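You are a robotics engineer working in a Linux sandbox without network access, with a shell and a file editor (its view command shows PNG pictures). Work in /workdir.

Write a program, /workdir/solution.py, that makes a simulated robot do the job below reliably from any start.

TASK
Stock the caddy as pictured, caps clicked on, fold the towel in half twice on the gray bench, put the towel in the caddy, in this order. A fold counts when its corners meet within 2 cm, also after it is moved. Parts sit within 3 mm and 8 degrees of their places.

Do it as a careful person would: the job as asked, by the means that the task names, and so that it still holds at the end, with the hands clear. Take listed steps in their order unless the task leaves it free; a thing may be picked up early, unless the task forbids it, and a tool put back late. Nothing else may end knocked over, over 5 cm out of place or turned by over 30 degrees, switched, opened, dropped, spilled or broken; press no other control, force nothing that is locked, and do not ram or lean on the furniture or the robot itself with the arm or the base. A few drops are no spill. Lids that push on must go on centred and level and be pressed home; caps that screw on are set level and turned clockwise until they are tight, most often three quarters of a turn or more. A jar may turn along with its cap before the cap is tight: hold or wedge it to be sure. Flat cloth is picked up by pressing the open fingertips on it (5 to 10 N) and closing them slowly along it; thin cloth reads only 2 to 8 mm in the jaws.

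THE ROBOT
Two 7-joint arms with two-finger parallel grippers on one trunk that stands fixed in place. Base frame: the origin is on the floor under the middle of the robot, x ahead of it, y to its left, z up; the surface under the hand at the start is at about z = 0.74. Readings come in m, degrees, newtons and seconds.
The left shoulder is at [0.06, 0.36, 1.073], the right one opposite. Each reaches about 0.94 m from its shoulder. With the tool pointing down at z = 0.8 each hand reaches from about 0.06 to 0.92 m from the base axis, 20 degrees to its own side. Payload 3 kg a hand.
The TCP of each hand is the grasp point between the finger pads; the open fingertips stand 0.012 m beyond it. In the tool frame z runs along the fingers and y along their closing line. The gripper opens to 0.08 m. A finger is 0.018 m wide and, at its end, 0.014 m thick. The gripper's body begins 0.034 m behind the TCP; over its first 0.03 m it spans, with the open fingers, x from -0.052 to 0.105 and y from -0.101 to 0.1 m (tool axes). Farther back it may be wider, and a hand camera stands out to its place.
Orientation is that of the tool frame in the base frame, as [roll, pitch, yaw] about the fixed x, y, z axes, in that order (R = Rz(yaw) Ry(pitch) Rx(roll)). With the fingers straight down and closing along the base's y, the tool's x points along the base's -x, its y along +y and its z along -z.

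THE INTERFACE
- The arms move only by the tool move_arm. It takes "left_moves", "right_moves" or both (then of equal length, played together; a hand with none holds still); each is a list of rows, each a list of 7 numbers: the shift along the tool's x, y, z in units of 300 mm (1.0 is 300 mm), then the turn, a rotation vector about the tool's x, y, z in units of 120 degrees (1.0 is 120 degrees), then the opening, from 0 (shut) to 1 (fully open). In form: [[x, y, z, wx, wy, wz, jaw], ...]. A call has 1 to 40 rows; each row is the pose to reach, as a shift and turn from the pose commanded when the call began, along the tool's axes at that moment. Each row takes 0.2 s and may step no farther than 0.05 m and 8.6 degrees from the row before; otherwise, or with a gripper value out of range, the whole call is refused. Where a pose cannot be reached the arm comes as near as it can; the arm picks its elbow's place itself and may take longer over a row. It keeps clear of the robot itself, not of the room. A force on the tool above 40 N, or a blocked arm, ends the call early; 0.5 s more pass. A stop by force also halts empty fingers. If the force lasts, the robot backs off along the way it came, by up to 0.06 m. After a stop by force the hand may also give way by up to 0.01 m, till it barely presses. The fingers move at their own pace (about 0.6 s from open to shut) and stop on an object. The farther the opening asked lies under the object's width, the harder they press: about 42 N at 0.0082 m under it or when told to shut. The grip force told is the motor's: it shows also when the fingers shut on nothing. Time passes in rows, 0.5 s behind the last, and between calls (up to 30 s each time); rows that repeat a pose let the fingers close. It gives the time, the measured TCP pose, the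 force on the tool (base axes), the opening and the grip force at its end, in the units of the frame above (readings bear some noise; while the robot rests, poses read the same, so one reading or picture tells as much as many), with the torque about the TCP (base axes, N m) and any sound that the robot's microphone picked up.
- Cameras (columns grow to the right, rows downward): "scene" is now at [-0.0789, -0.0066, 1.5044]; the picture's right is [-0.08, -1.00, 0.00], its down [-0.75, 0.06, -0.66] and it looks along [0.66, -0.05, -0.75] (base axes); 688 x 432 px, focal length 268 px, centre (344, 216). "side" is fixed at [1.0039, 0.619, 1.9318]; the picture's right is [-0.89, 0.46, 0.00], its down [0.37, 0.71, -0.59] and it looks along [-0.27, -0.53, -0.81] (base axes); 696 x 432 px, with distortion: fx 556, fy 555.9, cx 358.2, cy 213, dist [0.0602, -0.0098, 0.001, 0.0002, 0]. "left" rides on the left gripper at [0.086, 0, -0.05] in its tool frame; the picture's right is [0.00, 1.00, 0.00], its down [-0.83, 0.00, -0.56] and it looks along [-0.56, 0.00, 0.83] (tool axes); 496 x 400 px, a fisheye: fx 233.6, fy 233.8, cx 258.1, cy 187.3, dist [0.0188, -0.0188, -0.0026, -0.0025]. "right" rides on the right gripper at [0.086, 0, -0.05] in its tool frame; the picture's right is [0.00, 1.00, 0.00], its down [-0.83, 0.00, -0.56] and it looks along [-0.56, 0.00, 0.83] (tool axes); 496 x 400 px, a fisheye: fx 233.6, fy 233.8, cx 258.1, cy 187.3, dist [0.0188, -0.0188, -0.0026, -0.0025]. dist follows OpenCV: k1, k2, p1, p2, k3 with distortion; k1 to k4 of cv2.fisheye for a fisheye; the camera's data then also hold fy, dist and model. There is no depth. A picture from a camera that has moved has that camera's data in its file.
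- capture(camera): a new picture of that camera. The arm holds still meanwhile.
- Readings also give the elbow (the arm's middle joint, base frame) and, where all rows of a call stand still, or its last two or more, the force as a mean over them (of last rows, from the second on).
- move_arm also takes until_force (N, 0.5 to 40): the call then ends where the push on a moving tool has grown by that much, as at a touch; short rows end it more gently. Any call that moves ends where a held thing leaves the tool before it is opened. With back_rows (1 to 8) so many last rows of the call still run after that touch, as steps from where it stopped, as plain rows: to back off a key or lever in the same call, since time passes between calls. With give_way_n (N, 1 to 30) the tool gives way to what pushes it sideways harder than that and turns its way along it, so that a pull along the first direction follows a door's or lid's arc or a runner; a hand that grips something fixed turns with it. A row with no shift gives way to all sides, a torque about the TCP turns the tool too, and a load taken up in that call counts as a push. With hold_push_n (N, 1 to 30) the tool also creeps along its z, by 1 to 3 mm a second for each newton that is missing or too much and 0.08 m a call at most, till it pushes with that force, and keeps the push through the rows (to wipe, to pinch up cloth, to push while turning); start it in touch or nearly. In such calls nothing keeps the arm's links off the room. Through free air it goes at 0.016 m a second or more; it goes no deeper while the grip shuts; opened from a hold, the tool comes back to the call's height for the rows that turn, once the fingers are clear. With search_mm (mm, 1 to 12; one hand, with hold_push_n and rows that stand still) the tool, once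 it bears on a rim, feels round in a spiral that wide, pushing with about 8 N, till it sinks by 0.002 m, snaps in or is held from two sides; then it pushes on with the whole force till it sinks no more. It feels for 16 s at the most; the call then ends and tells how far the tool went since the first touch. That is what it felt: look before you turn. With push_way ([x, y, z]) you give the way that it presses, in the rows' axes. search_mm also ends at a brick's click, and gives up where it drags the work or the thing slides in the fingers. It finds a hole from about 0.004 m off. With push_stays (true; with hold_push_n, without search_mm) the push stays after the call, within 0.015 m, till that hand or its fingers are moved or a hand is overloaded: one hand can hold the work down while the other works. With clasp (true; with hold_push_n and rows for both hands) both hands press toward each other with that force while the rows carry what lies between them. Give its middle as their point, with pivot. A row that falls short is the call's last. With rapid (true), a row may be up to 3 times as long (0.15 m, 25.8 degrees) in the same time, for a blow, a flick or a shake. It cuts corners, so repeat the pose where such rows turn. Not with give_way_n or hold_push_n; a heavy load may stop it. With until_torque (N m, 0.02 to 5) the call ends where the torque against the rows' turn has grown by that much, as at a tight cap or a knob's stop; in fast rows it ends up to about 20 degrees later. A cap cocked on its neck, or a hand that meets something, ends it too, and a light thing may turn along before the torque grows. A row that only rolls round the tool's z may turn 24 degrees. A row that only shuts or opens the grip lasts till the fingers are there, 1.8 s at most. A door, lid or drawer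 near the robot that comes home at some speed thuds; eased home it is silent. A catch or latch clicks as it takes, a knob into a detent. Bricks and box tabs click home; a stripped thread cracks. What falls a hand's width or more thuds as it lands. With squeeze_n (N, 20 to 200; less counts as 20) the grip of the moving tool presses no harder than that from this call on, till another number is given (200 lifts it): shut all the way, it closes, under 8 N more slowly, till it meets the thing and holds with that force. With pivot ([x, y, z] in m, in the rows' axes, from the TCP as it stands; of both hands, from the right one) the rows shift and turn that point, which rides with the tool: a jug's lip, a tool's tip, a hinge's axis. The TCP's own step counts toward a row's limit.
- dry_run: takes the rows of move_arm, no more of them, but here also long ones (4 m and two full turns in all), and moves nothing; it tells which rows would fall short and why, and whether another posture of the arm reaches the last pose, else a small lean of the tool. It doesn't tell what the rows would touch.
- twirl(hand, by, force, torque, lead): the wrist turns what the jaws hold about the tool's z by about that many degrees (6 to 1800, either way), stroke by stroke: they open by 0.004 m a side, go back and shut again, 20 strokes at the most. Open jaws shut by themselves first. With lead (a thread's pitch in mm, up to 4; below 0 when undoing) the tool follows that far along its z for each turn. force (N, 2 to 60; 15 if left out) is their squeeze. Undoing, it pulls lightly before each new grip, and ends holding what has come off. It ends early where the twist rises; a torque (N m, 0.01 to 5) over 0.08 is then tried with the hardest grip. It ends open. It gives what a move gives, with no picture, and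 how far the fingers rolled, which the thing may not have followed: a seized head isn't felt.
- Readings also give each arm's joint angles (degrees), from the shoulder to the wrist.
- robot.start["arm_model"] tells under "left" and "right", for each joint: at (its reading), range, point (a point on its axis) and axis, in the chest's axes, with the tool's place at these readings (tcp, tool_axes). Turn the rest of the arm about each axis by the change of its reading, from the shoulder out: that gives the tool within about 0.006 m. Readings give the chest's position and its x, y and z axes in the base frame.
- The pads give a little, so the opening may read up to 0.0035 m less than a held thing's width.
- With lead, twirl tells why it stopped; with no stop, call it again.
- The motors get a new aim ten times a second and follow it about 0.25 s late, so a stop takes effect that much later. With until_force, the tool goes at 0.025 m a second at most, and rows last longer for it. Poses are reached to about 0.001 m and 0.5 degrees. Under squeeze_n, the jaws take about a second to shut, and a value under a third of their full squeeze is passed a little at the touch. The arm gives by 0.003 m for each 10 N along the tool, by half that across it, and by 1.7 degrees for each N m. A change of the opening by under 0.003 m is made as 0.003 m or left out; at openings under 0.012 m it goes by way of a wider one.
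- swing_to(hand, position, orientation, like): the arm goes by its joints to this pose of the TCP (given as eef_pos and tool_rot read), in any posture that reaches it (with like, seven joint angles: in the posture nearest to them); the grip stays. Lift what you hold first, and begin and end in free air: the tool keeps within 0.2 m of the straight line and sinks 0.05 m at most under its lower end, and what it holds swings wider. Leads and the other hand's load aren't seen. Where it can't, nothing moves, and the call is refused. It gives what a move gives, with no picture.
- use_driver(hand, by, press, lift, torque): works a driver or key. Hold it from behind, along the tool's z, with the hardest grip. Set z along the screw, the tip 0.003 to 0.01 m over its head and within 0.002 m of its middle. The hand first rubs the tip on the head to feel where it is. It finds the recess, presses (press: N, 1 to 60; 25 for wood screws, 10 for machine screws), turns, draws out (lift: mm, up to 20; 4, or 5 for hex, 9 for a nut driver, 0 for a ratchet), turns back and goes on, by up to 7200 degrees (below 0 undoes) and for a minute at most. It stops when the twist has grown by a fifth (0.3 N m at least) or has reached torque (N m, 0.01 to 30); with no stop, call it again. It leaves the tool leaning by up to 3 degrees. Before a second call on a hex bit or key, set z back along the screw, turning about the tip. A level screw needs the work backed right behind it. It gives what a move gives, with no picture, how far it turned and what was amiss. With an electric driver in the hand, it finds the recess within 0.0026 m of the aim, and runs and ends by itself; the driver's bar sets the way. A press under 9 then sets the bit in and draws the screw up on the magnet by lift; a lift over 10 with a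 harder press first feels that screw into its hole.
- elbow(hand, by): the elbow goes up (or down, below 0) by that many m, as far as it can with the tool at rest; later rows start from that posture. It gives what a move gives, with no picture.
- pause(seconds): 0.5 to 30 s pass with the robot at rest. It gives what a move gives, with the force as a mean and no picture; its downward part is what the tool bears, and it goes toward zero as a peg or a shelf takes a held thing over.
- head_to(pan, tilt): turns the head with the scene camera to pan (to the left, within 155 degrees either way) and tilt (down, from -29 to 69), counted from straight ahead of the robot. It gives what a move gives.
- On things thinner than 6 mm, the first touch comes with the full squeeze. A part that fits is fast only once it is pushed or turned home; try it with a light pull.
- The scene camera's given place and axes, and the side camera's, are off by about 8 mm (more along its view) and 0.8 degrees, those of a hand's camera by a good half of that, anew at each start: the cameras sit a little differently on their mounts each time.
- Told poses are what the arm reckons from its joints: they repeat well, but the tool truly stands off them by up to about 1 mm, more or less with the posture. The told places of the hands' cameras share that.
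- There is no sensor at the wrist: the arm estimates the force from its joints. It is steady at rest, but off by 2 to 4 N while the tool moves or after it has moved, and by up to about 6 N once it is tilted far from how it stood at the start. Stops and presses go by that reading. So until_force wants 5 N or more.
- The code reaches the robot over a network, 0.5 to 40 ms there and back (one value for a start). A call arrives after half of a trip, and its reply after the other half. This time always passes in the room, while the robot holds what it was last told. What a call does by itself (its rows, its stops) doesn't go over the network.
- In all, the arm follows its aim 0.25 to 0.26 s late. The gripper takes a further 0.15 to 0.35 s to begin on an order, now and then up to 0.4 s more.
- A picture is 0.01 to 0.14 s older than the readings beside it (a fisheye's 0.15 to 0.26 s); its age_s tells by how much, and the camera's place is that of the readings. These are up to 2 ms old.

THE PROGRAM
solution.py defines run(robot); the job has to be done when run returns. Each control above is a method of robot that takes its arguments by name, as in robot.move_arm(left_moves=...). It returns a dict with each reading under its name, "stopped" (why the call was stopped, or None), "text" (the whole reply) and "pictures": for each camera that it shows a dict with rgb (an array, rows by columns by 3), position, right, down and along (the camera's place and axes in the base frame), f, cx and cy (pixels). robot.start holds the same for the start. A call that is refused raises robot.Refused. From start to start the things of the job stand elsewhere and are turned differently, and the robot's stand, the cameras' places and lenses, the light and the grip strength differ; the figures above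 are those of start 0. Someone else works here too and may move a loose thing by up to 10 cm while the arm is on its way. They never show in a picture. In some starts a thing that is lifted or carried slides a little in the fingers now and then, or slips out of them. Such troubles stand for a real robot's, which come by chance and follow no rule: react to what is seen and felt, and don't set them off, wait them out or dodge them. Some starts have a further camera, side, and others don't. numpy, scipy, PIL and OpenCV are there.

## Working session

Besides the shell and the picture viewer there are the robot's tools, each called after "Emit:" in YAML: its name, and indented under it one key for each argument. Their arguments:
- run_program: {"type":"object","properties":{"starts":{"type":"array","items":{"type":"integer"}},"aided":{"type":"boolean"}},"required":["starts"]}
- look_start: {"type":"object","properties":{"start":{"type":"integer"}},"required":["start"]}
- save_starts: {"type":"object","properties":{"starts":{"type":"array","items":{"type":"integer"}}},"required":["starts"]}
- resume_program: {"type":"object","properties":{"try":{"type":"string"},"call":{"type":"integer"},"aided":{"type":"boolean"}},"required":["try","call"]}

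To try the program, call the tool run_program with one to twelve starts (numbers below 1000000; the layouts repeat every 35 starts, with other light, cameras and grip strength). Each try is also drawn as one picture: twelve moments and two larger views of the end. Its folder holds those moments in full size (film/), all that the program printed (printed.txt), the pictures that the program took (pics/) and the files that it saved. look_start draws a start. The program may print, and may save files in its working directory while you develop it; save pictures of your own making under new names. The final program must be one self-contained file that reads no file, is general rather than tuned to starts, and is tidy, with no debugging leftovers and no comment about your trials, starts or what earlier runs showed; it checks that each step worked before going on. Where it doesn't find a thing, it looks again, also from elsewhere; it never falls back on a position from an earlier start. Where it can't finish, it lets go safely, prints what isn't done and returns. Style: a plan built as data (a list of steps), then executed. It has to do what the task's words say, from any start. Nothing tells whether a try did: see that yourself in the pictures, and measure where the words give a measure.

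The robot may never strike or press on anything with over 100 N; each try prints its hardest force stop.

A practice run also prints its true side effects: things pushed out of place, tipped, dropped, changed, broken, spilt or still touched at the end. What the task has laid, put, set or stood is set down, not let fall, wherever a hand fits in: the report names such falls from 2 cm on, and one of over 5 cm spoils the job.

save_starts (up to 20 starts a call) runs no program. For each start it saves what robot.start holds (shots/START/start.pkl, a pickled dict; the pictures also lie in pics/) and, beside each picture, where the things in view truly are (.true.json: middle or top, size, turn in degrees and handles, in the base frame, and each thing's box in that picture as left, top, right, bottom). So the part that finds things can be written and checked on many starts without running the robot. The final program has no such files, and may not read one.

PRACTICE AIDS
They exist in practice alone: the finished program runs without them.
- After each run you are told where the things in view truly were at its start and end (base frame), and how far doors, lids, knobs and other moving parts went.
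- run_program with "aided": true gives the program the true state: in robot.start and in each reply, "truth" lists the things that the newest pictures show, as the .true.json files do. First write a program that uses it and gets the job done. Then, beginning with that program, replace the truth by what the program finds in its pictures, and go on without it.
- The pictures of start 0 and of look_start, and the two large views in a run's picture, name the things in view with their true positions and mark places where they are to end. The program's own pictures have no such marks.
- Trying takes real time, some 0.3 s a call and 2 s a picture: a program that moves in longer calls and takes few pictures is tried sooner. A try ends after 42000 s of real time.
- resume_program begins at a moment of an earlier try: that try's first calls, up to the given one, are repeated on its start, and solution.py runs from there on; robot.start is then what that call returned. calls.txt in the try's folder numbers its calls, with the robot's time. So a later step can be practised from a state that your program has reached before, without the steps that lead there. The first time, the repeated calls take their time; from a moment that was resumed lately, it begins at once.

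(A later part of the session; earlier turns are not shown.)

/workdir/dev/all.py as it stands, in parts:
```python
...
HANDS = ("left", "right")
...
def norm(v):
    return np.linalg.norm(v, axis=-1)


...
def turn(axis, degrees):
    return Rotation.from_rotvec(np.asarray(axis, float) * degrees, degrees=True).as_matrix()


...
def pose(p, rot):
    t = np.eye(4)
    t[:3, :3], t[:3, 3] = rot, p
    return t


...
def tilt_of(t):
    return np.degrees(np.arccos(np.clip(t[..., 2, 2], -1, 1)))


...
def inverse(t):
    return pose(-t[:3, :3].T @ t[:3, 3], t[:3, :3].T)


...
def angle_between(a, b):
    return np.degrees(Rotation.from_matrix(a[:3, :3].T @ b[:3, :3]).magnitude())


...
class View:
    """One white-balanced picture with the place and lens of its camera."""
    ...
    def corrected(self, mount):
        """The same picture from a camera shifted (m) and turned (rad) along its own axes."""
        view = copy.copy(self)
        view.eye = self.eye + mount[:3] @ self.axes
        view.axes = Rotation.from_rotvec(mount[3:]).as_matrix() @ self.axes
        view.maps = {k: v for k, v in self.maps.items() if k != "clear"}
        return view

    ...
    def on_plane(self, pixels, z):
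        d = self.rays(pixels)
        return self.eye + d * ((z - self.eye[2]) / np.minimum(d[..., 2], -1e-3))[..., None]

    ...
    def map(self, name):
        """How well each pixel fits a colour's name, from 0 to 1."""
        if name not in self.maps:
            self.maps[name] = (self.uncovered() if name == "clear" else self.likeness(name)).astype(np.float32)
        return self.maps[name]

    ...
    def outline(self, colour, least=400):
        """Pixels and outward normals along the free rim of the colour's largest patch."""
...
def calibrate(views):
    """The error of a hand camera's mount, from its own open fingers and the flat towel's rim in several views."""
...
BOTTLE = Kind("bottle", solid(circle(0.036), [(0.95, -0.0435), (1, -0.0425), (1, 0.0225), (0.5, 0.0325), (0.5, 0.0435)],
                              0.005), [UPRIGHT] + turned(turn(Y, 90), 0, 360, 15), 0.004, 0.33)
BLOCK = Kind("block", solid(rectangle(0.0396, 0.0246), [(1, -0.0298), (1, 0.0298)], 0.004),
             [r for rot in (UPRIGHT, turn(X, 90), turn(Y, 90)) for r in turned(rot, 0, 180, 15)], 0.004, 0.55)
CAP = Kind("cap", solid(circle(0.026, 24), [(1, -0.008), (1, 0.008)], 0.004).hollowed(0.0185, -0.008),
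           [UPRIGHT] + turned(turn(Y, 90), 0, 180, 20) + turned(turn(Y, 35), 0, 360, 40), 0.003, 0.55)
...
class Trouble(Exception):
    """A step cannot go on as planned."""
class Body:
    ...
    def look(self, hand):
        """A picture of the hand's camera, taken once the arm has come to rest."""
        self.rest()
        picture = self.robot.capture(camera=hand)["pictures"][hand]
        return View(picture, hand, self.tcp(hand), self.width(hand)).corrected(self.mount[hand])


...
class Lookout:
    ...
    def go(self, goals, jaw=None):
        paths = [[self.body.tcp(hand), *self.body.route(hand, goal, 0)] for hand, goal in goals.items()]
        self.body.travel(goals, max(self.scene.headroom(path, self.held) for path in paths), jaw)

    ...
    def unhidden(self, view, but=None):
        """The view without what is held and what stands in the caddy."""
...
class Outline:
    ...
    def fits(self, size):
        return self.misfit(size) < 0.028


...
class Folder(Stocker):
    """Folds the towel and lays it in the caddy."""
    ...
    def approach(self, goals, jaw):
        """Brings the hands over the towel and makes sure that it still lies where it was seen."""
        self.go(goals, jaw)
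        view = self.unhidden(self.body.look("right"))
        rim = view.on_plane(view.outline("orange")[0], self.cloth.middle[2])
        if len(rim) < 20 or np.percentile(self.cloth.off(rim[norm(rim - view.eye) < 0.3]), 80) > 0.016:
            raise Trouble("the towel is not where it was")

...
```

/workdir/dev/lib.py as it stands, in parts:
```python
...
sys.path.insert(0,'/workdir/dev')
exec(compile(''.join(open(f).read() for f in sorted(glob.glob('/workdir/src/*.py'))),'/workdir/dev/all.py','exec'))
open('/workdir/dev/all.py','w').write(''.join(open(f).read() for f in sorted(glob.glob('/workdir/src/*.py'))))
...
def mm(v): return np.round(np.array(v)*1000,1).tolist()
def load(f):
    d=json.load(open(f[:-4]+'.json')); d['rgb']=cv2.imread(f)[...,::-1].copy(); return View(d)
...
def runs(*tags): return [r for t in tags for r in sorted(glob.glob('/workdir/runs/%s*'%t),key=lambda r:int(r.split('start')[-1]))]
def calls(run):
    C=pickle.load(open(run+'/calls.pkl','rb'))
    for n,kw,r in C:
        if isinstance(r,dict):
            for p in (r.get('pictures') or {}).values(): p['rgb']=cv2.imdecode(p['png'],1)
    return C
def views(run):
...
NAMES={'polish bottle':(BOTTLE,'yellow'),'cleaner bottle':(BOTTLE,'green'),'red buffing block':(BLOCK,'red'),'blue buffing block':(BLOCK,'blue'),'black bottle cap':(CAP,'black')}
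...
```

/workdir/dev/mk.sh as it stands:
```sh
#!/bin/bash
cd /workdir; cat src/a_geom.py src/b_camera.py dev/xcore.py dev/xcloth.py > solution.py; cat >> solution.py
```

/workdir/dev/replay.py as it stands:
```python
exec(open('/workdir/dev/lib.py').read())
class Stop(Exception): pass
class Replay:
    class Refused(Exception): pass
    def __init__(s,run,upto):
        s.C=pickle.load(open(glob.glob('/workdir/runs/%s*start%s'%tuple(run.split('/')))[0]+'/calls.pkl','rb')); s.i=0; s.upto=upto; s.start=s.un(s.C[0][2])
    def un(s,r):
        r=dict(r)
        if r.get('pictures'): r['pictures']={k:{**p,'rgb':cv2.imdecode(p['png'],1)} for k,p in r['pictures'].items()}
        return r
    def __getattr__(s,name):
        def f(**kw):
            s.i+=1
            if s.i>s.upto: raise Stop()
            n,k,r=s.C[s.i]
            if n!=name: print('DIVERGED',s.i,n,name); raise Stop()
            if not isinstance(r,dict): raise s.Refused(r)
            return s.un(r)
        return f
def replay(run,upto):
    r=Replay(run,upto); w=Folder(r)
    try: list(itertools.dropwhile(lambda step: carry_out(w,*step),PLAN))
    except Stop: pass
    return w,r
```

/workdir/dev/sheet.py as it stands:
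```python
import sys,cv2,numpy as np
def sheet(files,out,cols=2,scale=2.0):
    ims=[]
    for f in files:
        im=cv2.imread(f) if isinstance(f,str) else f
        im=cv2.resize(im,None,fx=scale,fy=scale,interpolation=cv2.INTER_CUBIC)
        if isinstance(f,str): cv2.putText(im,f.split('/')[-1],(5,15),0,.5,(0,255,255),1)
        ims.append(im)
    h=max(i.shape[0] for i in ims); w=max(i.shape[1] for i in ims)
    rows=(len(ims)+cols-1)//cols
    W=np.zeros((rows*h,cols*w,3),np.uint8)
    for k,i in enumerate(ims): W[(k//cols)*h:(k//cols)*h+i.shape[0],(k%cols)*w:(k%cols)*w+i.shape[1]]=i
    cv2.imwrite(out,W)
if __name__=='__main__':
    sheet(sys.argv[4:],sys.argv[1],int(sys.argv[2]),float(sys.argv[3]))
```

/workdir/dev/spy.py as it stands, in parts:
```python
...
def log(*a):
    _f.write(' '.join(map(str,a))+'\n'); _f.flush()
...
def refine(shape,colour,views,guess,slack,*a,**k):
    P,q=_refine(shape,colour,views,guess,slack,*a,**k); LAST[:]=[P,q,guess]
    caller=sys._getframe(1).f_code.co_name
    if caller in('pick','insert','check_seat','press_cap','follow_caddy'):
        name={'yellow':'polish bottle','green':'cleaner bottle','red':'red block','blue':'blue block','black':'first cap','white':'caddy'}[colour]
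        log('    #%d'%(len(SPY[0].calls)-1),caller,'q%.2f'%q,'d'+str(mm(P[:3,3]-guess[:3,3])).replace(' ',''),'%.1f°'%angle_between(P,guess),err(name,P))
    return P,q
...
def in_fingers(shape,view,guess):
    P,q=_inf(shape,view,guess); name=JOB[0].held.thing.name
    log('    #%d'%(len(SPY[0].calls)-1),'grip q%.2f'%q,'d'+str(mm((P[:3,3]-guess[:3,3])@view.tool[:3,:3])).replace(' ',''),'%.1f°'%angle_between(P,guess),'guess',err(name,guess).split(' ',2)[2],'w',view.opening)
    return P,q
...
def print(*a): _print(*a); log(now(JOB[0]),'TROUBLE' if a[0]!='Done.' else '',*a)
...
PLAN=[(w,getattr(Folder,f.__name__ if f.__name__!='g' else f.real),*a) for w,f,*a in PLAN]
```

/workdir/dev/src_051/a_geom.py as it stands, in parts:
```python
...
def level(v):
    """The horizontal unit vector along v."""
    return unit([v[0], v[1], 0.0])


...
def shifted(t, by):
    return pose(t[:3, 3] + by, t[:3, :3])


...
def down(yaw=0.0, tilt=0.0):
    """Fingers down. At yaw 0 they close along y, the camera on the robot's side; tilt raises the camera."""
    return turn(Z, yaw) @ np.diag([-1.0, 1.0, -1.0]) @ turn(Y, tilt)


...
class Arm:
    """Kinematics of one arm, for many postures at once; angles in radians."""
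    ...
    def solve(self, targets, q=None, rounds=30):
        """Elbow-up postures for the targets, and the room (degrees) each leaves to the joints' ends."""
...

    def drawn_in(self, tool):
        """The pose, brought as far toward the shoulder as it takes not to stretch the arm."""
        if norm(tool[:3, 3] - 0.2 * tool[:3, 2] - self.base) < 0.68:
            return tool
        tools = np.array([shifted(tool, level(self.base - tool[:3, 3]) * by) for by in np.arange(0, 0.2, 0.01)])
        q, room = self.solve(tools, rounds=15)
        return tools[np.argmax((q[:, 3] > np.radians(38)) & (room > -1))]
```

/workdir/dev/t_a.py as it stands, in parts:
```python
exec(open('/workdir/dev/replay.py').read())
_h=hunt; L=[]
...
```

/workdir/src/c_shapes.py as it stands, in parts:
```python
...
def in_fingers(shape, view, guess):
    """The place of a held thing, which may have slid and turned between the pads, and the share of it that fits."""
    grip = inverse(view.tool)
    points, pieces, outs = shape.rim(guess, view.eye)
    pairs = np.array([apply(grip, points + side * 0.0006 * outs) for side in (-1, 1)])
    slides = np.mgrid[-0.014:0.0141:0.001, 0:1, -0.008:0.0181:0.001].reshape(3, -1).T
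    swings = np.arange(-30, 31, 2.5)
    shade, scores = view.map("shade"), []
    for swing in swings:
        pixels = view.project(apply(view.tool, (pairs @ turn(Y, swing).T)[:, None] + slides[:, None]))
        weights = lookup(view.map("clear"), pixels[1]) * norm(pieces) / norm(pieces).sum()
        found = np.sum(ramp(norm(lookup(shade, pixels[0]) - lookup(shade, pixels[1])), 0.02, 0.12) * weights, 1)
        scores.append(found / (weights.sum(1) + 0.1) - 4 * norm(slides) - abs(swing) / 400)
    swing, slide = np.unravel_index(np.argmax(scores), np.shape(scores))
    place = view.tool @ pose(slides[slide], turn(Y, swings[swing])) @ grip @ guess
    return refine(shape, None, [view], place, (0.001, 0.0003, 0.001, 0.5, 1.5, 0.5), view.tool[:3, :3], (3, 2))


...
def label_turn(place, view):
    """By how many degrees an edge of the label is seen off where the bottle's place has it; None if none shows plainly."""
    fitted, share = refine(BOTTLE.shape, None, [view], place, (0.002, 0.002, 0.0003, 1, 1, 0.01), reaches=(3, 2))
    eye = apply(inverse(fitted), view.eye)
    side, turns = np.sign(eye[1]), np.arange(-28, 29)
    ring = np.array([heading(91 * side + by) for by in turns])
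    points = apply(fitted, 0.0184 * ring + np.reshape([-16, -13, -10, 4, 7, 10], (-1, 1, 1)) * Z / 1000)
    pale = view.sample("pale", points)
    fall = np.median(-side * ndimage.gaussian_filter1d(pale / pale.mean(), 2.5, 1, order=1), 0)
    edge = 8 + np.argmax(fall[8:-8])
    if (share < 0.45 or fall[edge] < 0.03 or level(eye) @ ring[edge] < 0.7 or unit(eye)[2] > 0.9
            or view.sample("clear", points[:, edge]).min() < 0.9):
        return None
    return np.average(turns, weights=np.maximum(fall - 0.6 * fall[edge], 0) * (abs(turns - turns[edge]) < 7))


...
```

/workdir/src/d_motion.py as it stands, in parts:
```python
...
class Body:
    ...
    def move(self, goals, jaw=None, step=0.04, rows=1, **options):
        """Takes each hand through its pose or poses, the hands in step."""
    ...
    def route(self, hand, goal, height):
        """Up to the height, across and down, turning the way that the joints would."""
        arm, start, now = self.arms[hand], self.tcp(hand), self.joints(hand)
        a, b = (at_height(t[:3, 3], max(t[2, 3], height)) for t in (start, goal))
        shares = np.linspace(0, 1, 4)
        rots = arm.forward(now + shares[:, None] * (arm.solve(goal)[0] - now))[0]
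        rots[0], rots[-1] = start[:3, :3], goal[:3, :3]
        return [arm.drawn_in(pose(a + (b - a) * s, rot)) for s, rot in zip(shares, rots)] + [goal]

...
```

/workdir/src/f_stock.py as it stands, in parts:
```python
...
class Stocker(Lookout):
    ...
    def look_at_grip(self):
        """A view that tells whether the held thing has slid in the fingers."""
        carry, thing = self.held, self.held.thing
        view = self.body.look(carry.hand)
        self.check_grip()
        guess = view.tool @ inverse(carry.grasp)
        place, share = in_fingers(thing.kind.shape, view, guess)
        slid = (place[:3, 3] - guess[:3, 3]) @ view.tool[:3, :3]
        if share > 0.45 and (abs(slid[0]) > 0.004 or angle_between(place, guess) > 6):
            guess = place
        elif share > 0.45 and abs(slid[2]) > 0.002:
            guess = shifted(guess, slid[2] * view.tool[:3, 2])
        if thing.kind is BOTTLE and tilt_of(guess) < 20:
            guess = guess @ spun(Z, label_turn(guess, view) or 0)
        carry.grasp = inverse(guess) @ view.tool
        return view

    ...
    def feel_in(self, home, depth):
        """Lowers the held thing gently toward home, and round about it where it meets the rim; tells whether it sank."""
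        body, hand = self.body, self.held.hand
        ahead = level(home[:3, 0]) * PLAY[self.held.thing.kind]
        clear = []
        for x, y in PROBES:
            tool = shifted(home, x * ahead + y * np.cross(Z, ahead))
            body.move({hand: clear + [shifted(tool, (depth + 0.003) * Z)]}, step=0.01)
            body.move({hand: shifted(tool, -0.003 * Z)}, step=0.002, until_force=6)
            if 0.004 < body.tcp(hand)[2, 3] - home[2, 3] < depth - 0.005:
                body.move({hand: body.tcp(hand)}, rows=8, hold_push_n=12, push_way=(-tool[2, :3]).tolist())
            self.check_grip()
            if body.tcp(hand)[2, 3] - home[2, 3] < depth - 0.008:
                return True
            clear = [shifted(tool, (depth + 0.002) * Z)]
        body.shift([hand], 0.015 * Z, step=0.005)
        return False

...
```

```bash
cd /workdir && python3 - <<'E'
import re,glob
n=0
for f in sorted(glob.glob('runs/0[45]*/log.txt')):
    name='?'
    for l in open(f):
        if ' PLAN ' in l: name=l.split()[3]+' '+l.split()[4]
        m=re.search(r'#(\d+) grip q([\d.]+) d\[([-\d.]+),([-\d.]+),([-\d.]+)\] ([\d.]+)° guess (.*)',l)
        if not m: continue
        n+=1
        q,dx,dy,dz,a=map(float,m.groups()[1:6])
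        e=re.search(r'e\[([-\d.]+),([-\d.]+),([-\d.]+)\] t(\d+)/(\d+)',m[7])
        big=e and (max(abs(float(x)) for x in e.groups()[:3])>3)
        if abs(dx)>4 or a>6 or abs(dz)>2 or big: print(f[5:-8],m[1],name,'q',q,(dx,dz),a,m[7][:44])
print(n)
E
```

```text
044_start2 372 polish bottle q 0.65 (-4.3, -0.7) 3.7 e[-0.0,0.3,-0.6] t0/1 y5 w 0.0348
044_start2 461 polish bottle q 0.71 (-4.4, -0.6) 3.6 e[-0.5,0.7,-0.7] t0/1 y7 w 0.0343
044_start2 814 polish bottle q 0.64 (-5.0, -1.2) 2.5 e[0.3,0.7,-1.5] t0/1 y63 w 0.0345
044_start20 171 polish bottle q 0.75 (4.2, -3.1) 17.5 e[-1.1,-7.7,-3.1] t0/14 y41 w 0.0347
044_start20 204 polish bottle q 0.86 (-1.7, 19.5) 1.1 e[-0.5,0.6,18.7] t0/0 y-50 w 0.0336
044_start4 104 cleaner bottle q 0.44 (-7.1, -4.8) 19.3 e[0.3,0.2,-1.5] t0/1 y45 w 0.0345
044_start4 136 cleaner bottle q 0.47 (-5.7, -3.3) 20.9 e[0.1,0.5,-1.3] t0/1 y52 w 0.0348
044_start4 168 cleaner bottle q 0.39 (-3.9, -3.9) 23.5 e[-0.3,0.9,-0.2] t0/1 y60 w 0.0343
044_start4 202 cleaner bottle q 0.45 (-8.4, -2.3) 19.4 e[0.5,0.4,-1.0] t0/1 y28 w 0.0345
044_start4 303 cleaner bottle q 0.7 (-4.6, -0.9) 0.6 e[-0.8,-0.4,-0.6] t0/1 y41 w 0.0345
046_start2 108 cleaner bottle q 0.57 (-6.5, 2.2) 8.6 e[-0.4,-0.3,0.8] t1/1 y-3 w 0.0343
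046_start2 261 blue block q 0.9 (-2.1, 12.5) 3.2 e[-0.5,0.3,12.4] t0/180 w 0.0236
046_start2 264 blue block q 0.91 (-1.9, 3.5) 2.5 e[-0.5,0.2,3.8] t0/180 w 0.0235
046_start5 244 blue block q 0.84 (-0.1, -1.0) 6.2 e[-0.4,0.1,-0.6] t0/180 w 0.0382
046_start6 66 cleaner bottle q 0.28 (4.3, 0.3) 5.9 e[0.1,-1.4,0.3] t0/0 y99 w 0.0339
046_start6 157 second cap q 0.66 (-4.1, 3.4) 0.4 e[0.5,1.4,1.9] t14/11 w 0.0246
046_start6 175 second cap q 0.76 (-0.6, 5.9) 4.4 e[-0.9,-0.2,7.1] t0/15 w 0.0249
046_start6 204 red block q 0.92 (-3.6, 4.2) 2.2 e[0.2,-0.1,0.1] t0/1 w 0.024
046_start7 81 cleaner bottle q 0.79 (-1.1, -1.1) 6.4 e[0.0,0.1,-2.1] t0/1 y-172 w 0.0343
046_start7 187 second cap q 0.91 (-4.6, -1.1) 2.4 e[-2.4,3.3,-0.7] t180/180 w 0.0246
046_start7 205 second cap q 0.64 (-2.3, -0.7) 23.0 e[1.4,3.3,-2.5] t0/133 w 0.0246
046_start7 222 second cap q 0.55 (3.2, -0.9) 1.3 e[-3.7,-6.1,3.9] t90/127 w 0.0244
047_start0 42 polish bottle q 0.8 (-1.7, 2.7) 3.2 e[0.1,-0.1,2.1] t90/89 w 0.0341
047_start0 83 polish bottle q 0.61 (4.8, -4.8) 5.2 e[0.5,-0.9,-0.8] t1/1 y-2 w 0.0346
047_start0 86 polish bottle q 0.75 (-5.9, 3.4) 6.7 e[1.7,-4.8,3.8] t1/5 y-1 w 0.0346
047_start0 457 second cap q 0.42 (6.8, -7.2) 4.5 e[-0.0,-4.1,0.1] t14/105 w 0.0251
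047_start25 132 first cap q 0.91 (-6.5, -0.2) 0.6 e[-1.1,2.6,-0.5] t180/180 w 0.0252
047_start25 152 first cap q 0.76 (-0.8, 6.3) 12.3 e[-2.5,-4.4,-1.7] t90/133 w 0.0252
047_start25 175 first cap q 0.59 (-1.7, 3.5) 3.3 e[-1.3,-1.5,-0.7] t90/118 w 0.0252
047_start25 195 first cap q 0.91 (-6.8, -0.1) 0.1 e[-0.9,2.8,-0.9] t180/180 w 0.0252
047_start25 215 first cap q 0.92 (-4.7, -0.2) 1.6 e[-0.3,1.4,-0.5] t180/179 w 0.0252
047_start25 286 second cap q 0.91 (-7.1, 0.3) 0.1 e[-1.4,2.5,-0.5] t180/179 w 0.0252
047_start25 306 second cap q 0.91 (-5.9, -0.5) 1.9 e[-1.5,2.6,0.0] t180/180 w 0.0252
047_start25 326 second cap q 0.92 (-5.1, 0.1) 1.2 e[-0.6,1.0,-0.2] t180/179 w 0.0248
047_start25 346 second cap q 0.91 (-5.9, -0.0) 0.4 e[-0.7,2.3,-0.9] t180/180 w 0.0248
047_start25 366 second cap q 0.92 (-4.5, -0.3) 1.3 e[-1.0,1.7,-0.1] t180/180 w 0.0252
047_start25 386 second cap q 0.92 (-4.6, 0.1) 1.7 e[-0.6,1.1,0.1] t180/179 w 0.0252
047_start25 406 second cap q 0.81 (-1.2, 6.4) 12.0 e[-2.5,-4.7,-0.8] t90/133 w 0.0248
047_start25 482 second cap q 0.91 (-5.5, -1.2) 2.7 e[-1.8,2.3,-0.1] t180/180 w 0.0248
047_start25 542 second cap q 0.72 (-2.7, 7.4) 5.0 e[-3.8,-3.1,-2.4] t90/133 w 0.0252
047_start25 565 second cap q 0.91 (-6.0, 0.6) 0.6 e[-0.9,1.7,1.0] t180/179 w 0.0248
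047_start25 585 second cap q 0.92 (-4.6, 0.2) 0.1 e[0.1,0.8,0.2] t180/180 w 0.0248
047_start25 605 second cap q 0.91 (-6.1, -0.3) 2.7 e[-2.0,3.2,0.3] t180/180 w 0.0248
047_start25 625 second cap q 0.92 (-5.2, 0.9) 0.9 e[-0.8,2.0,0.5] t180/180 w 0.0248
047_start25 677 second cap q 0.91 (-5.3, -0.5) 2.2 e[-1.7,2.5,-0.3] t180/180 w 0.0248
047_start25 697 second cap q 0.92 (-4.5, 0.3) 1.7 e[-0.8,1.4,0.9] t180/180 w 0.0248
047_start25 737 second cap q 0.51 (-0.6, 5.2) 5.3 e[-1.5,-3.8,-1.7] t90/133 w 0.0248
047_start25 760 second cap q 0.92 (-4.9, -0.9) 2.0 e[-0.6,2.2,-0.8] t180/180 w 0.0245
047_start25 780 second cap q 0.73 (-0.7, 5.4) 12.3 e[-1.6,-4.1,-1.3] t90/134 w 0.0248
047_start25 825 second cap q 0.92 (-5.3, -1.1) 2.5 e[-1.2,2.7,-0.8] t180/180 w 0.0248
047_start25 877 second cap q 0.92 (-4.2, -0.4) 2.3 e[-0.9,1.7,-0.4] t180/179 w 0.0245
047_start25 897 second cap q 0.92 (-5.2, -1.0) 2.2 e[-1.2,2.1,-0.6] t180/180 w 0.0248
047_start25 917 second cap q 0.92 (-4.5, 0.5) 1.7 e[-0.3,1.2,0.8] t180/179 w 0.0248
047_start25 937 second cap q 0.91 (-5.4, 0.2) 1.2 e[-1.1,1.7,0.5] t180/180 w 0.0245
047_start25 957 second cap q 0.91 (-5.7, -1.3) 2.6 e[-1.5,3.3,0.0] t180/180 w 0.0248
047_start25 977 second cap q 0.91 (-5.7, 0.4) 1.8 e[-0.9,2.2,0.2] t180/180 w 0.0248
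047_start25 997 second cap q 0.91 (-6.4, 0.7) 0.7 e[-1.1,1.9,0.7] t180/179 w 0.0252
047_start25 1017 second cap q 0.92 (-4.9, 0.4) 1.1 e[-0.7,1.6,0.5] t180/180 w 0.0252
047_start7 42 polish bottle q 0.49 (0.2, 4.0) 4.3 e[-0.5,-0.4,-0.7] t0/1 y-95 w 0.0338
047_start7 103 cleaner bottle q 0.64 (-1.5, -1.6) 6.1 e[0.5,1.6,-1.3] t0/2 y4 w 0.0343
047_start7 106 cleaner bottle q 0.53 (1.1, 0.2) 1.2 e[1.5,3.1,0.8] t0/4 y1 w 0.0343
047_start7 252 second cap q 0.91 (-0.6, -2.3) 3.3 e[-0.1,-0.7,-2.3] t180/174 w 0.0253
047_start7 273 second cap q 0.82 (-2.8, -0.3) 6.7 e[0.2,-0.1,-1.3] t104/111 w 0.0251
047_start7 294 second cap q 0.86 (-0.3, -0.4) 13.0 e[0.2,1.0,-2.4] t90/103 w 0.0251
047_start7 392 second cap q 0.74 (0.4, -3.2) 2.0 e[-0.4,0.1,-1.9] t104/110 w 0.0253
047_start7 434 second cap q 0.75 (-1.7, -2.1) 5.4 e[-0.2,0.3,-1.4] t104/111 w 0.0251
047_start7 455 second cap q 0.85 (-4.7, -0.9) 1.1 e[-0.1,2.5,-0.9] t90/104 w 0.0253
047_start7 476 second cap q 0.65 (-1.8, -3.1) 7.4 e[0.3,-0.7,-3.0] t0/122 w 0.0288
047_start7 479 second cap q 0.52 (2.1, -1.7) 6.1 e[0.9,2.0,0.6] t0/116 w 0.0288
047_start7 486 second cap q 0.76 (2.4, -0.6) 10.3 e[3.5,5.2,-1.6] t0/113 w 0.0251
047_start9 42 polish bottle q 0.75 (0.3, 2.9) 2.8 e[-0.0,0.1,0.1] t0/1 y-8 w 0.0344
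047_start9 105 cleaner bottle q 0.76 (-0.8, 3.9) 2.6 e[-1.2,-1.7,0.7] t0/0 y-134 w 0.0343
050_start12 140 first cap q 0.78 (1.3, -2.7) 3.7 e[2.2,0.0,-0.7] t0/0 w 0.025
050_start12 164 second cap q 0.67 (0.9, -2.5) 3.6 e[1.4,-0.3,-1.4] t0/1 w 0.025
050_start14 125 first cap q 0.74 (-0.2, -1.7) 6.6 e[0.1,-0.1,-0.4] t0/4 w 0.0248
050_start14 152 second cap q 0.82 (-0.4, -2.2) 3.6 e[-0.2,-0.0,-0.9] t0/0 w 0.0248
050_start14 198 blue block q 0.84 (-2.3, 8.0) 3.2 e[0.9,-0.6,8.8] t1/0 w 0.0241
050_start16 209 red block q 0.93 (-1.4, 2.4) 1.0 e[-0.9,0.2,-1.3] t0/180 w 0.0385
050_start17 80 cleaner bottle q 0.7 (-4.8, 0.3) 1.7 e[-1.0,0.3,1.0] t0/1 y1 w 0.0345
050_start17 155 second cap q 0.92 (0.6, -2.3) 8.3 e[1.6,0.2,-1.4] t0/5 w 0.0248
050_start18 81 polish bottle q 0.63 (-1.2, 2.9) 1.6 e[-0.3,-1.1,-0.5] t0/1 y-152 w 0.034
050_start18 144 cleaner bottle q 0.62 (-4.9, -0.5) 7.2 e[0.4,-0.2,0.0] t0/3 y-1 w 0.0343
050_start18 147 cleaner bottle q 0.72 (2.5, -0.1) 4.4 e[3.5,-2.9,-1.7] t0/4 y-1 w 0.0343
050_start18 154 cleaner bottle q 0.84 (2.5, 3.3) 10.4 e[4.3,-3.8,0.9] t0/9 y-1 w 0.034
050_start23 70 cleaner bottle q 0.58 (-1.9, 3.0) 1.6 e[-0.2,0.0,1.3] t0/0 y-63 w 0.0339
050_start23 141 second cap q 0.7 (1.0, -3.0) 4.4 e[1.7,-0.3,-0.9] t0/1 w 0.0252
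050_start23 180 blue block q 0.79 (0.2, -0.1) 6.1 e[-0.1,1.1,0.5] t0/0 w 0.0385
050_start3 167 cleaner bottle q 0.77 (1.0, -1.3) 0.8 e[-0.2,-0.7,-3.5] t0/0 y171 w 0.0343
050_start8 112 cleaner bottle q 0.65 (-4.5, -0.5) 2.0 e[-1.8,1.7,-1.1] t0/1 y2 w 0.0342
051_start1 202 red block q 0.73 (-2.2, -2.1) 4.0 e[0.3,-0.6,-0.3] t1/179 w 0.0241
051_start18 42 polish bottle q 0.59 (-1.8, 3.1) 1.1 e[-0.1,-0.1,-0.2] t0/0 y-171 w 0.0338
051_start18 204 second cap q 0.69 (2.2, -1.6) 9.0 e[2.3,-1.0,-0.8] t0/6 w 0.025
051_start19 170 second cap q 0.73 (1.7, -2.9) 3.7 e[1.9,1.2,-0.9] t0/1 w 0.0253
051_start21 50 polish bottle q 0.66 (-5.0, -0.4) 6.2 e[0.6,-1.4,0.1] t0/0 y-5 w 0.0347
051_start21 53 polish bottle q 0.88 (4.6, -0.4) 7.6 e[-1.0,-6.0,-0.6] t0/6 y-1 w 0.0347
051_start21 81 cleaner bottle q 0.69 (-4.1, -1.0) 3.6 e[0.8,0.4,0.1] t1/0 y-1 w 0.0347
051_start21 88 cleaner bottle q 0.59 (2.9, -2.2) 7.6 e[0.6,4.4,-2.3] t0/7 y5 w 0.0346
051_start21 133 first cap q 0.76 (0.7, -2.4) 8.4 e[1.3,-0.2,-1.1] t0/5 w 0.0252
051_start21 162 second cap q 0.59 (3.0, -3.7) 10.2 e[0.1,-0.0,0.0] t0/0 w 0.0254
051_start21 219 second cap q 0.77 (0.1, -2.0) 6.9 e[1.0,0.7,-1.4] t0/3 w 0.025
051_start21 241 red block q 0.84 (-5.3, 5.2) 5.1 e[-0.3,0.3,-0.1] t0/180 w 0.0385
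051_start21 262 red block q 0.86 (-1.6, -2.3) 7.1 e[1.6,1.5,-0.8] t0/178 w 0.0243
051_start29 278 red block q 0.9 (-3.5, 2.3) 2.5 e[0.2,-0.0,-0.6] t56/124 w 0.024
051_start30 69 cleaner bottle q 0.65 (-0.2, -2.3) 0.4 e[-0.0,0.5,-2.8] t0/1 y-72 w 0.034
051_start32 160 second cap q 0.71 (-0.1, -2.2) 0.5 e[0.2,-0.2,-0.1] t0/2 w 0.025
051_start7 42 polish bottle q 0.5 (-1.9, 4.6) 2.5 e[0.3,-0.3,-0.9] t0/1 y-96 w 0.0338
051_start7 105 polish bottle q 0.68 (-2.8, 3.0) 2.0 e[0.2,0.2,-0.3] t0/0 y-17 w 0.0336
051_start7 284 second cap q 0.7 (-4.7, 1.9) 2.0 e[-0.6,0.1,1.0] t90/90 w 0.0253
051_start7 288 second cap q 0.7 (0.9, -0.8) 0.4 e[4.1,-1.3,-1.9] t90/89 w 0.0253
051_start8 178 cleaner bottle q 0.9 (-6.2, 5.9) 1.1 e[-1.8,2.3,6.6] t0/0 y-17 w 0.034
051_start8 204 first cap q 0.66 (-0.2, -2.3) 5.1 e[-0.5,0.2,-1.2] t0/1 w 0.0252
051_start8 251 red block q 0.66 (-2.4, -2.1) 3.0 e[-0.7,-0.2,-1.5] t0/1 w 0.0242
051_start9 42 polish bottle q 0.76 (-12.8, 13.8) 3.9 e[-9.0,-15.7,0.0] t0/1 y-7 w 0.0329
051_start9 83 cleaner bottle q 0.5 (2.0, -2.0) 2.0 e[-0.0,-0.4,-3.3] t0/1 y-134 w 0.0341
054_start1 146 first cap q 0.81 (0.3, -2.6) 3.6 e[-0.1,-0.8,-1.8] t1/0 w 0.0252
054_start1 231 blue block q 0.65 (1.7, -2.4) 7.8 e[0.4,1.4,1.1] t0/2 w 0.0385
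054_start18 151 polish bottle q 0.77 (-1.9, 4.4) 2.0 e[482.6,629.7,795.1] t0/90 y46 w 0.0345
054_start19 106 first cap q 0.83 (-0.1, -2.6) 2.7 e[0.7,0.4,-0.9] t0/0 w 0.025
054_start21 86 cleaner bottle q 0.5 (-7.9, -2.2) 15.7 e[1.0,0.7,0.1] t0/1 y-1 w 0.0349
054_start21 89 cleaner bottle q 0.51 (-3.4, 1.5) 2.0 e[2.4,8.3,0.1] t1/15 y-3 w 0.0349
054_start21 111 cleaner bottle q 0.4 (6.6, -4.2) 8.4 e[2.0,8.2,-2.5] t0/16 y-4 w 0.0349
054_start21 242 first cap q 0.58 (2.1, -3.4) 7.9 e[-0.0,0.6,-1.5] t0/0 w 0.0252
054_start29 50 polish bottle q 0.39 (-5.9, -2.5) 19.2 e[0.5,-1.4,-0.7] t0/0 y1 w 0.0342
054_start29 96 cleaner bottle q 0.78 (-0.9, 2.5) 2.1 e[1.3,-1.1,0.4] t0/0 y-48 w 0.0342
054_start29 262 red block q 0.78 (-1.2, -2.1) 4.7 e[-0.4,0.7,-0.8] t0/179 w 0.024
054_start30 76 cleaner bottle q 0.55 (-4.1, -1.1) 1.1 e[1.5,0.0,-1.8] t0/1 y-71 w 0.034
054_start30 158 first cap q 0.73 (0.4, -2.4) 4.6 e[-0.4,-0.2,-0.9] t0/0 w 0.0253
054_start7 42 polish bottle q 0.48 (-1.5, 4.6) 2.2 e[-0.3,0.1,-0.5] t0/1 y-96 w 0.0338
054_start8 183 second cap q 0.56 (2.7, -3.6) 0.1 e[0.4,0.6,-0.5] t0/1 w 0.0252
054_start8 253 blue block q 0.86 (-2.1, -2.4) 3.7 e[-0.6,-0.5,-1.5] t0/180 w 0.024
753
```

```bash
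cd /workdir && cat > dev/mk_held.py <<'E'
exec(open('/workdir/dev/lib.py').read())
out=[]
for run in runs('050','051','054'):
    try: V,C=views(run)
    except Exception as e: continue
    M={}
    for h in HANDS:
        M[h]=calibrate([v for v in V if v.hand==h][:6])
    for v in V:
        if not .02<v.opening<.042 or not v.truth: continue
        for t in v.truth:
            if t['name'] in NAMES and 'centre' in t and norm(np.array(t['centre'])-v.tool[:3,3])<.04 and min(t['tilt'],180-t['tilt'])<=2:
                kind=NAMES[t['name']][0]
                if kind is CAP and t['tilt']>90: continue
                if kind is BOTTLE and v.opening>.0362 or kind is CAP and v.opening>.026 or kind is BLOCK and (.025<v.opening<.037 or v.opening>.0396): continue
                p=C[v.no][2]['pictures'][v.hand]; p={k:x for k,x in p.items() if k!='rgb'}
                out.append(dict(run=run[14:],no=v.no,pic=p,hand=v.hand,tool=v.tool,opening=v.opening,mount=M[v.hand],t=t))
pickle.dump(out,open('/workdir/dev/held.pkl','wb')); print(len(out))
E
time python dev/mk_held.py; python - <<'E'
import pickle,collections
D=pickle.load(open('/workdir/dev/held.pkl','rb'))
print(collections.Counter(d['t']['name'] for d in D))
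for d in [d for d in D if 'block' in d['t']['name']][:3]: print(d['t'],d['opening'],d['tool'][:3,1])
E
```

```text
397
Counter({'black bottle cap': 124, 'cleaner bottle': 72, 'polish bottle': 71, 'red buffing block': 69, 'blue buffing block': 61})
{'name': 'red buffing block', 'centre': [0.527, -0.53, 0.876], 'size': [0.04, 0.025, 0.06], 'yaw': -90.0, 'tilt': 0, 'foot_top_z': [0.846, 0.906]} 0.0241 [-0.99997158  0.00668913  0.00347841]
{'name': 'red buffing block', 'centre': [0.53, -0.531, 0.81], 'size': [0.04, 0.025, 0.06], 'yaw': -90.0, 'tilt': 1, 'foot_top_z': [0.78, 0.84]} 0.0241 [-9.99945366e-01 -7.59752229e-04 -1.04253100e-02]
{'name': 'blue buffing block', 'centre': [0.527, -0.588, 0.877], 'size': [0.04, 0.025, 0.06], 'yaw': 90.0, 'tilt': 0, 'foot_top_z': [0.847, 0.907]} 0.0241 [-0.99999237  0.00349369 -0.00174533]
real	1m19.775s
user	1m33.030s
sys	0m0.911s
```

```bash
cd /workdir && cat > dev/t_held.py <<'E'
exec(open('/workdir/dev/lib.py').read())
rng=np.random.default_rng(0); R=[]
for d in pickle.load(open('/workdir/dev/held.pkl','rb')):
    kind,col=NAMES[d['t']['name']]
    p=dict(d['pic']); p['rgb']=cv2.imdecode(p['png'],1); v=View(p,d['hand'],d['tool'],d['opening']).corrected(d['mount'])
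    T=pose(d['t']['centre'],turn(Z,d['t']['yaw']))
    A=v.tool[:3,:3]; G=inverse(v.tool)
    for slid in (0,1):
        s=rng.normal(0,.0006,3)*[1,.3,1]; a=rng.normal(0,1)
        if slid:
            k=rng.integers(3)
            if k==0: s[2]-=rng.uniform(.005,.016)
            if k==1: s[[0,2]]-=rng.uniform(.005,.011)*np.array([rng.choice([-1,1]),1])
            if k==2: a+=rng.choice([-1,1])*rng.uniform(10,20); s[2]-=rng.uniform(0,.005)
        g=v.tool@pose(s,turn(Y,a))@G@T
        P,q=in_fingers(kind.shape,v,g)
        K,kept=refine(kind.shape,None,[v],g,(0.001,0.0003,0.001,0.5,1.5,0.5),A,(3,2))
        qc=refine(kind.shape,col,[v],P,(0.001,0.0003,0.001,0.5,1.5,0.5),A,(3,2))[1]; kc=refine(kind.shape,col,[v],g,(0.001,0.0003,0.001,0.5,1.5,0.5),A,(3,2))[1]
        R.append(dict(kind=kind.name,slid=slid,q=q,kept=kept,qc=qc,kc=kc,d=(P-g)[:3,3]@A,a=angle_between(P,g),e=(P-T)[:3,3]@A,ea=tilt_of(P),run=d['run'],no=d['no']))
pickle.dump(R,open('/workdir/dev/t_held.pkl','wb'))
E
time python dev/t_held.py; cat > dev/t_held2.py <<'E'
import pickle,numpy as np
R=pickle.load(open('/workdir/dev/t_held.pkl','rb'))
for kind in('bottle','cap','block'):
    A=[r for r in R if r['kind']==kind and not r['slid']]; B=[r for r in R if r['kind']==kind and r['slid']]
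    big=lambda r:abs(r['d'][0])>.004 or r['a']>6
    anyz=lambda r:big(r) or abs(r['d'][2])>.002
    good=lambda r:abs(r['e'][0])<.003 and abs(r['e'][2])<.003 and r['ea']<5
    print(kind,len(A),'slid fits good',sum(map(good,B)))
    for nm,rule in [('q>.45',lambda r:r['q']>.45)]+[('q>kept+%.2f'%m,lambda r,m=m:r['q']>max(.45,r['kept']+m)) for m in(0.05,.1,.15,.2)]+[('both+%.2f'%m,lambda r,m=m:r['q']>.45 and r['q']+r['qc']>r['kept']+r['kc']+2*m) for m in(.05,.1,.15)]:
        print('  %-12s false big %d z %d | slid accepted good %d bad %d'%(nm,sum(rule(r) and big(r) for r in A),sum(rule(r) and anyz(r) for r in A),sum(rule(r) and good(r) for r in B),sum(rule(r) and not good(r) for r in B)))
E
python dev/t_held2.py
```

```text
bottle 143 slid fits good 101
  q>.45        false big 12 z 23 | slid accepted good 101 bad 39
  q>kept+0.05  false big 5 z 6 | slid accepted good 98 bad 35
  q>kept+0.10  false big 4 z 4 | slid accepted good 94 bad 35
  q>kept+0.15  false big 1 z 1 | slid accepted good 92 bad 34
  q>kept+0.20  false big 0 z 0 | slid accepted good 84 bad 31
  both+0.05    false big 6 z 6 | slid accepted good 100 bad 37
  both+0.10    false big 3 z 3 | slid accepted good 98 bad 35
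  both+0.15    false big 1 z 1 | slid accepted good 93 bad 33
cap 124 slid fits good 100
  q>.45        false big 7 z 15 | slid accepted good 100 bad 23
  q>kept+0.05  false big 0 z 6 | slid accepted good 96 bad 21
  q>kept+0.10  false big 0 z 3 | slid accepted good 89 bad 18
  q>kept+0.15  false big 0 z 2 | slid accepted good 84 bad 17
  q>kept+0.20  false big 0 z 2 | slid accepted good 81 bad 16
  both+0.05    false big 0 z 7 | slid accepted good 96 bad 22
  both+0.10    false big 0 z 4 | slid accepted good 89 bad 21
  both+0.15    false big 0 z 2 | slid accepted good 85 bad 18
block 130 slid fits good 104
  q>.45        false big 2 z 7 | slid accepted good 104 bad 25
  q>kept+0.05  false big 0 z 0 | slid accepted good 96 bad 23
  q>kept+0.10  false big 0 z 0 | slid accepted good 92 bad 22
  q>kept+0.15  false big 0 z 0 | slid accepted good 85 bad 20
  q>kept+0.20  false big 0 z 0 | slid accepted good 66 bad 18
  both+0.05    false big 0 z 0 | slid accepted good 99 bad 23
  both+0.10    false big 0 z 0 | slid accepted good 97 bad 22
  both+0.15    false big 0 z 0 | slid accepted good 92 bad 21
real	2m30.859s
user	2m27.741s
sys	0m3.444s
```

```bash
cd /workdir && cp -r src dev/src_054 && python - <<'E'
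import re
def sub(f,a,b,n=1):
    s=open(f).read(); assert s.count(a)>=1,(f,a); 
    if n: assert s.count(a)==n,(f,a,s.count(a))
    open(f,'w').write(s.replace(a,b))
# grip check
sub('src/c_shapes.py','''    """The place of a held thing, which may have slid and turned between the pads, and the share of it that fits."""
    grip = inverse(view.tool)
''','''    """The place of a held thing, which may have slid and turned between the pads, and how much better than the guess it fits."""
    grip = inverse(view.tool)
''')
sub('src/c_shapes.py','''    return refine(shape, None, [view], place, (0.001, 0.0003, 0.001, 0.5, 1.5, 0.5), view.tool[:3, :3], (3, 2))
''','''    (place, share), (_, kept) = (refine(shape, None, [view], start, (0.001, 0.0003, 0.001, 0.5, 1.5, 0.5), view.tool[:3, :3], (3, 2))
                                 for start in (place, guess))
    return place, share - max(kept, 0.35)
''')
sub('src/f_stock.py','''        place, share = in_fingers(thing.kind.shape, view, guess)
        slid = (place[:3, 3] - guess[:3, 3]) @ view.tool[:3, :3]
        if share > 0.45 and (abs(slid[0]) > 0.004 or angle_between(place, guess) > 6):
            guess = place
        elif share > 0.45 and abs(slid[2]) > 0.002:
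            guess = shifted(guess, slid[2] * view.tool[:3, 2])
''','''        place, gain = in_fingers(thing.kind.shape, view, guess)
        slid = (place[:3, 3] - guess[:3, 3]) @ view.tool[:3, :3]
        if gain > (0.15 if thing.kind is BOTTLE else 0.05):
            askew = abs(slid[0]) > 0.004 or angle_between(place, guess) > 6
            guess = place if askew else shifted(guess, slid[2] * view.tool[:3, 2])
''')
sub('src/c_shapes.py','pale / pale.mean()','pale / (pale.mean() + 1e-6)')
sub('src/f_stock.py','''            body.move({hand: clear + [shifted(tool, (depth + 0.003) * Z)]}, step=0.01)
''','''            if body.move({hand: clear + [shifted(tool, (depth + 0.003) * Z)]}, step=0.01, until_force=15):
                break
''')
# reach
sub('src/a_geom.py','''    def drawn_in(self, tool):
        """The pose, brought as far toward the shoulder as it takes not to stretch the arm."""
        if norm(tool[:3, 3] - 0.2 * tool[:3, 2] - self.base) < 0.68:
            return tool
        tools = np.array([shifted(tool, level(self.base - tool[:3, 3]) * by) for by in np.arange(0, 0.2, 0.01)])
        q, room = self.solve(tools, rounds=15)
        return tools[np.argmax((q[:, 3] > np.radians(38)) & (room > -1))]
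''','''    def eased(self, tool):
        """The pose, brought as far toward the shoulder or away from it as it takes neither to stretch nor to fold the arm."""
        reach = norm(tool[:3, 3] - 0.2 * tool[:3, 2] - self.base)
        if 0.32 < reach < 0.68:
            return tool
        way = level(self.base - tool[:3, 3]) * np.sign(reach - 0.5)
        tools = np.array([shifted(tool, way * by) for by in np.arange(0, 0.2, 0.01)])
        q, room = self.solve(tools, rounds=15)
        return tools[np.argmax((q[:, 3] > np.radians(38)) & (q[:, 3] < self.high[3] - 0.07) & (room > -1))]
''')
sub('src/d_motion.py','drawn_in','eased',3)
E
cat > /tmp/t.py <<'E'
exec(open('/workdir/dev/lib.py').read())
C=pickle.load(open(runs('054_start1')[0]+'/calls.pkl','rb'))
arm=Arm(C[0][2],'right'); print(np.degrees(arm.high),np.degrees(arm.low))
for x,y,z in((.27,-.25,.8),(.27,-.25,.93),(.33,-.3,.86),(.33,-.3,.93),(.33,-.5,.9),(.38,-.5,1.05),(.3,-.36,1.0)):
    for yaw in (0,100):
        T=pose((x,y,z),down(yaw)); q,room=arm.solve(T); print((x,y,z),yaw,'reach %.3f'%norm(T[:3,3]-.2*T[:3,2]-arm.base),np.degrees(q[0]).round(),room.round(),mm(arm.eased(T)[:3,3]-T[:3,3]))
E
python /tmp/t.py
```

```text
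[164.  99. 164. 174. 164. 179. 119.] [-164.  -99. -164.    6. -164.  -33. -209.]
(0.27, -0.25, 0.8) 0 reach 0.248 [-50.  -9. 102. 175.  75.  10. -23.] [-3.] [35.4, 18.5, 0.0]
(0.27, -0.25, 0.8) 100 reach 0.248 [ -50.   -9.  102.  175.   75.   10. -123.] [-3.] [35.4, 18.5, 0.0]
(0.27, -0.25, 0.93) 0 reach 0.244 [-25. -95.  72. 176.  72.  96. -21.] [-4.] [44.3, 23.2, 0.0]
(0.27, -0.25, 0.93) 100 reach 0.244 [ -25.  -95.   72.  176.   72.   96. -121.] [-4.] [44.3, 23.2, 0.0]
(0.33, -0.3, 0.86) 0 reach 0.277 [-45. -51.  81. 172.  74.  52. -35.] [5.] [19.5, 4.3, 0.0]
(0.33, -0.3, 0.86) 100 reach 0.277 [ -45.  -51.   81.  172.   74.   52. -134.] [5.] [19.5, 4.3, 0.0]
(0.33, -0.3, 0.93) 0 reach 0.282 [-48. -86.  73. 169.  73.  89. -38.] [9.] [9.8, 2.2, 0.0]
(0.33, -0.3, 0.93) 100 reach 0.282 [ -48.  -86.   73.  169.   73.   89. -138.] [9.] [9.8, 2.2, 0.0]
(0.33, -0.5, 0.9) 0 reach 0.305 [-90. -69.  79. 166.  74.  72. -76.] [16.] [0.0, 0.0, 0.0]
(0.33, -0.5, 0.9) 100 reach 0.305 [ -90.  -69.   79.  166.   74.   72. -176.] [16.] [0.0, 0.0, 0.0]
(0.38, -0.5, 1.05) 0 reach 0.391 [-24. -35.  -0. 155.  -0.  60. -24.] [38.] [0.0, 0.0, 0.0]
(0.38, -0.5, 1.05) 100 reach 0.391 [ -24.  -35.   -0.  155.   -0.   60. -124.] [38.] [0.0, 0.0, 0.0]
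(0.3, -0.36, 1.0) 0 reach 0.271 [ -76. -119.   58.  167.   65.  125.  -63.] [-20.] [0.0, 0.0, 0.0]
(0.3, -0.36, 1.0) 100 reach 0.271 [ -76. -119.   58.  167.   65.  125. -163.] [-20.] [0.0, 0.0, 0.0]
```

```bash
cd /workdir && cat > /tmp/t2.py <<'E'
import re
src=open('/workdir/dev/replay.py').read()
lib=open('/workdir/dev/lib.py').read().replace('/workdir/src/*.py','/workdir/dev/src_054/*.py')
exec(lib); exec(src.split('\n',1)[1])
def approach(self, goals, jaw):
    self.go(goals, jaw)
    view = self.unhidden(self.body.look("right"))
    rim = view.on_plane(view.outline("orange")[0], self.cloth.middle[2])
    off=self.cloth.off(rim[norm(rim - view.eye) < 0.3])
    print(self.body.robot.i,len(rim),mm(np.percentile(off,[30,50,80,95])))
    if len(rim) < 20 or np.percentile(off, 80) > 0.016:
        raise Trouble("the towel is not where it was")
Folder.approach=approach
for r in ('054/19','054/29'):
    print(r); w,_=replay(r,700)
E
time python /tmp/t2.py
```

```text
054/19
238 798 [1.8, 3.5, 5.6, 7.5]
260 609 [4.4, 7.1, 12.5, 14.8]
304 532 [2.8, 7.4, 20.3, 35.2]
draw it into the caddy: the towel is not where it was
314 549 [3.0, 7.4, 21.1, 37.1]
draw it into the caddy: the towel is not where it was
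324 537 [3.3, 7.3, 22.1, 36.6]
draw it into the caddy: the towel is not where it was
335 537 [3.3, 7.7, 22.8, 37.6]
draw it into the caddy: the towel is not where it was
054/29
301 785 [2.6, 3.2, 6.3, 8.2]
321 588 [3.4, 5.2, 11.3, 14.0]
365 440 [2.6, 3.6, 23.7, 30.7]
draw it into the caddy: the towel is not where it was
376 432 [3.0, 3.9, 23.9, 31.7]
draw it into the caddy: the towel is not where it was
387 428 [2.7, 4.1, 22.0, 31.1]
draw it into the caddy: the towel is not where it was
398 430 [2.9, 3.5, 22.9, 31.0]
draw it into the caddy: the towel is not where it was/workdir/dev/all.py:626: RuntimeWarning: invalid value encountered in divide
  fall = np.median(-side * ndimage.gaussian_filter1d(pale / pale.mean(), 2.5, 1, order=1), 0)

real	0m57.025s
user	0m57.351s
sys	0m1.220s
```

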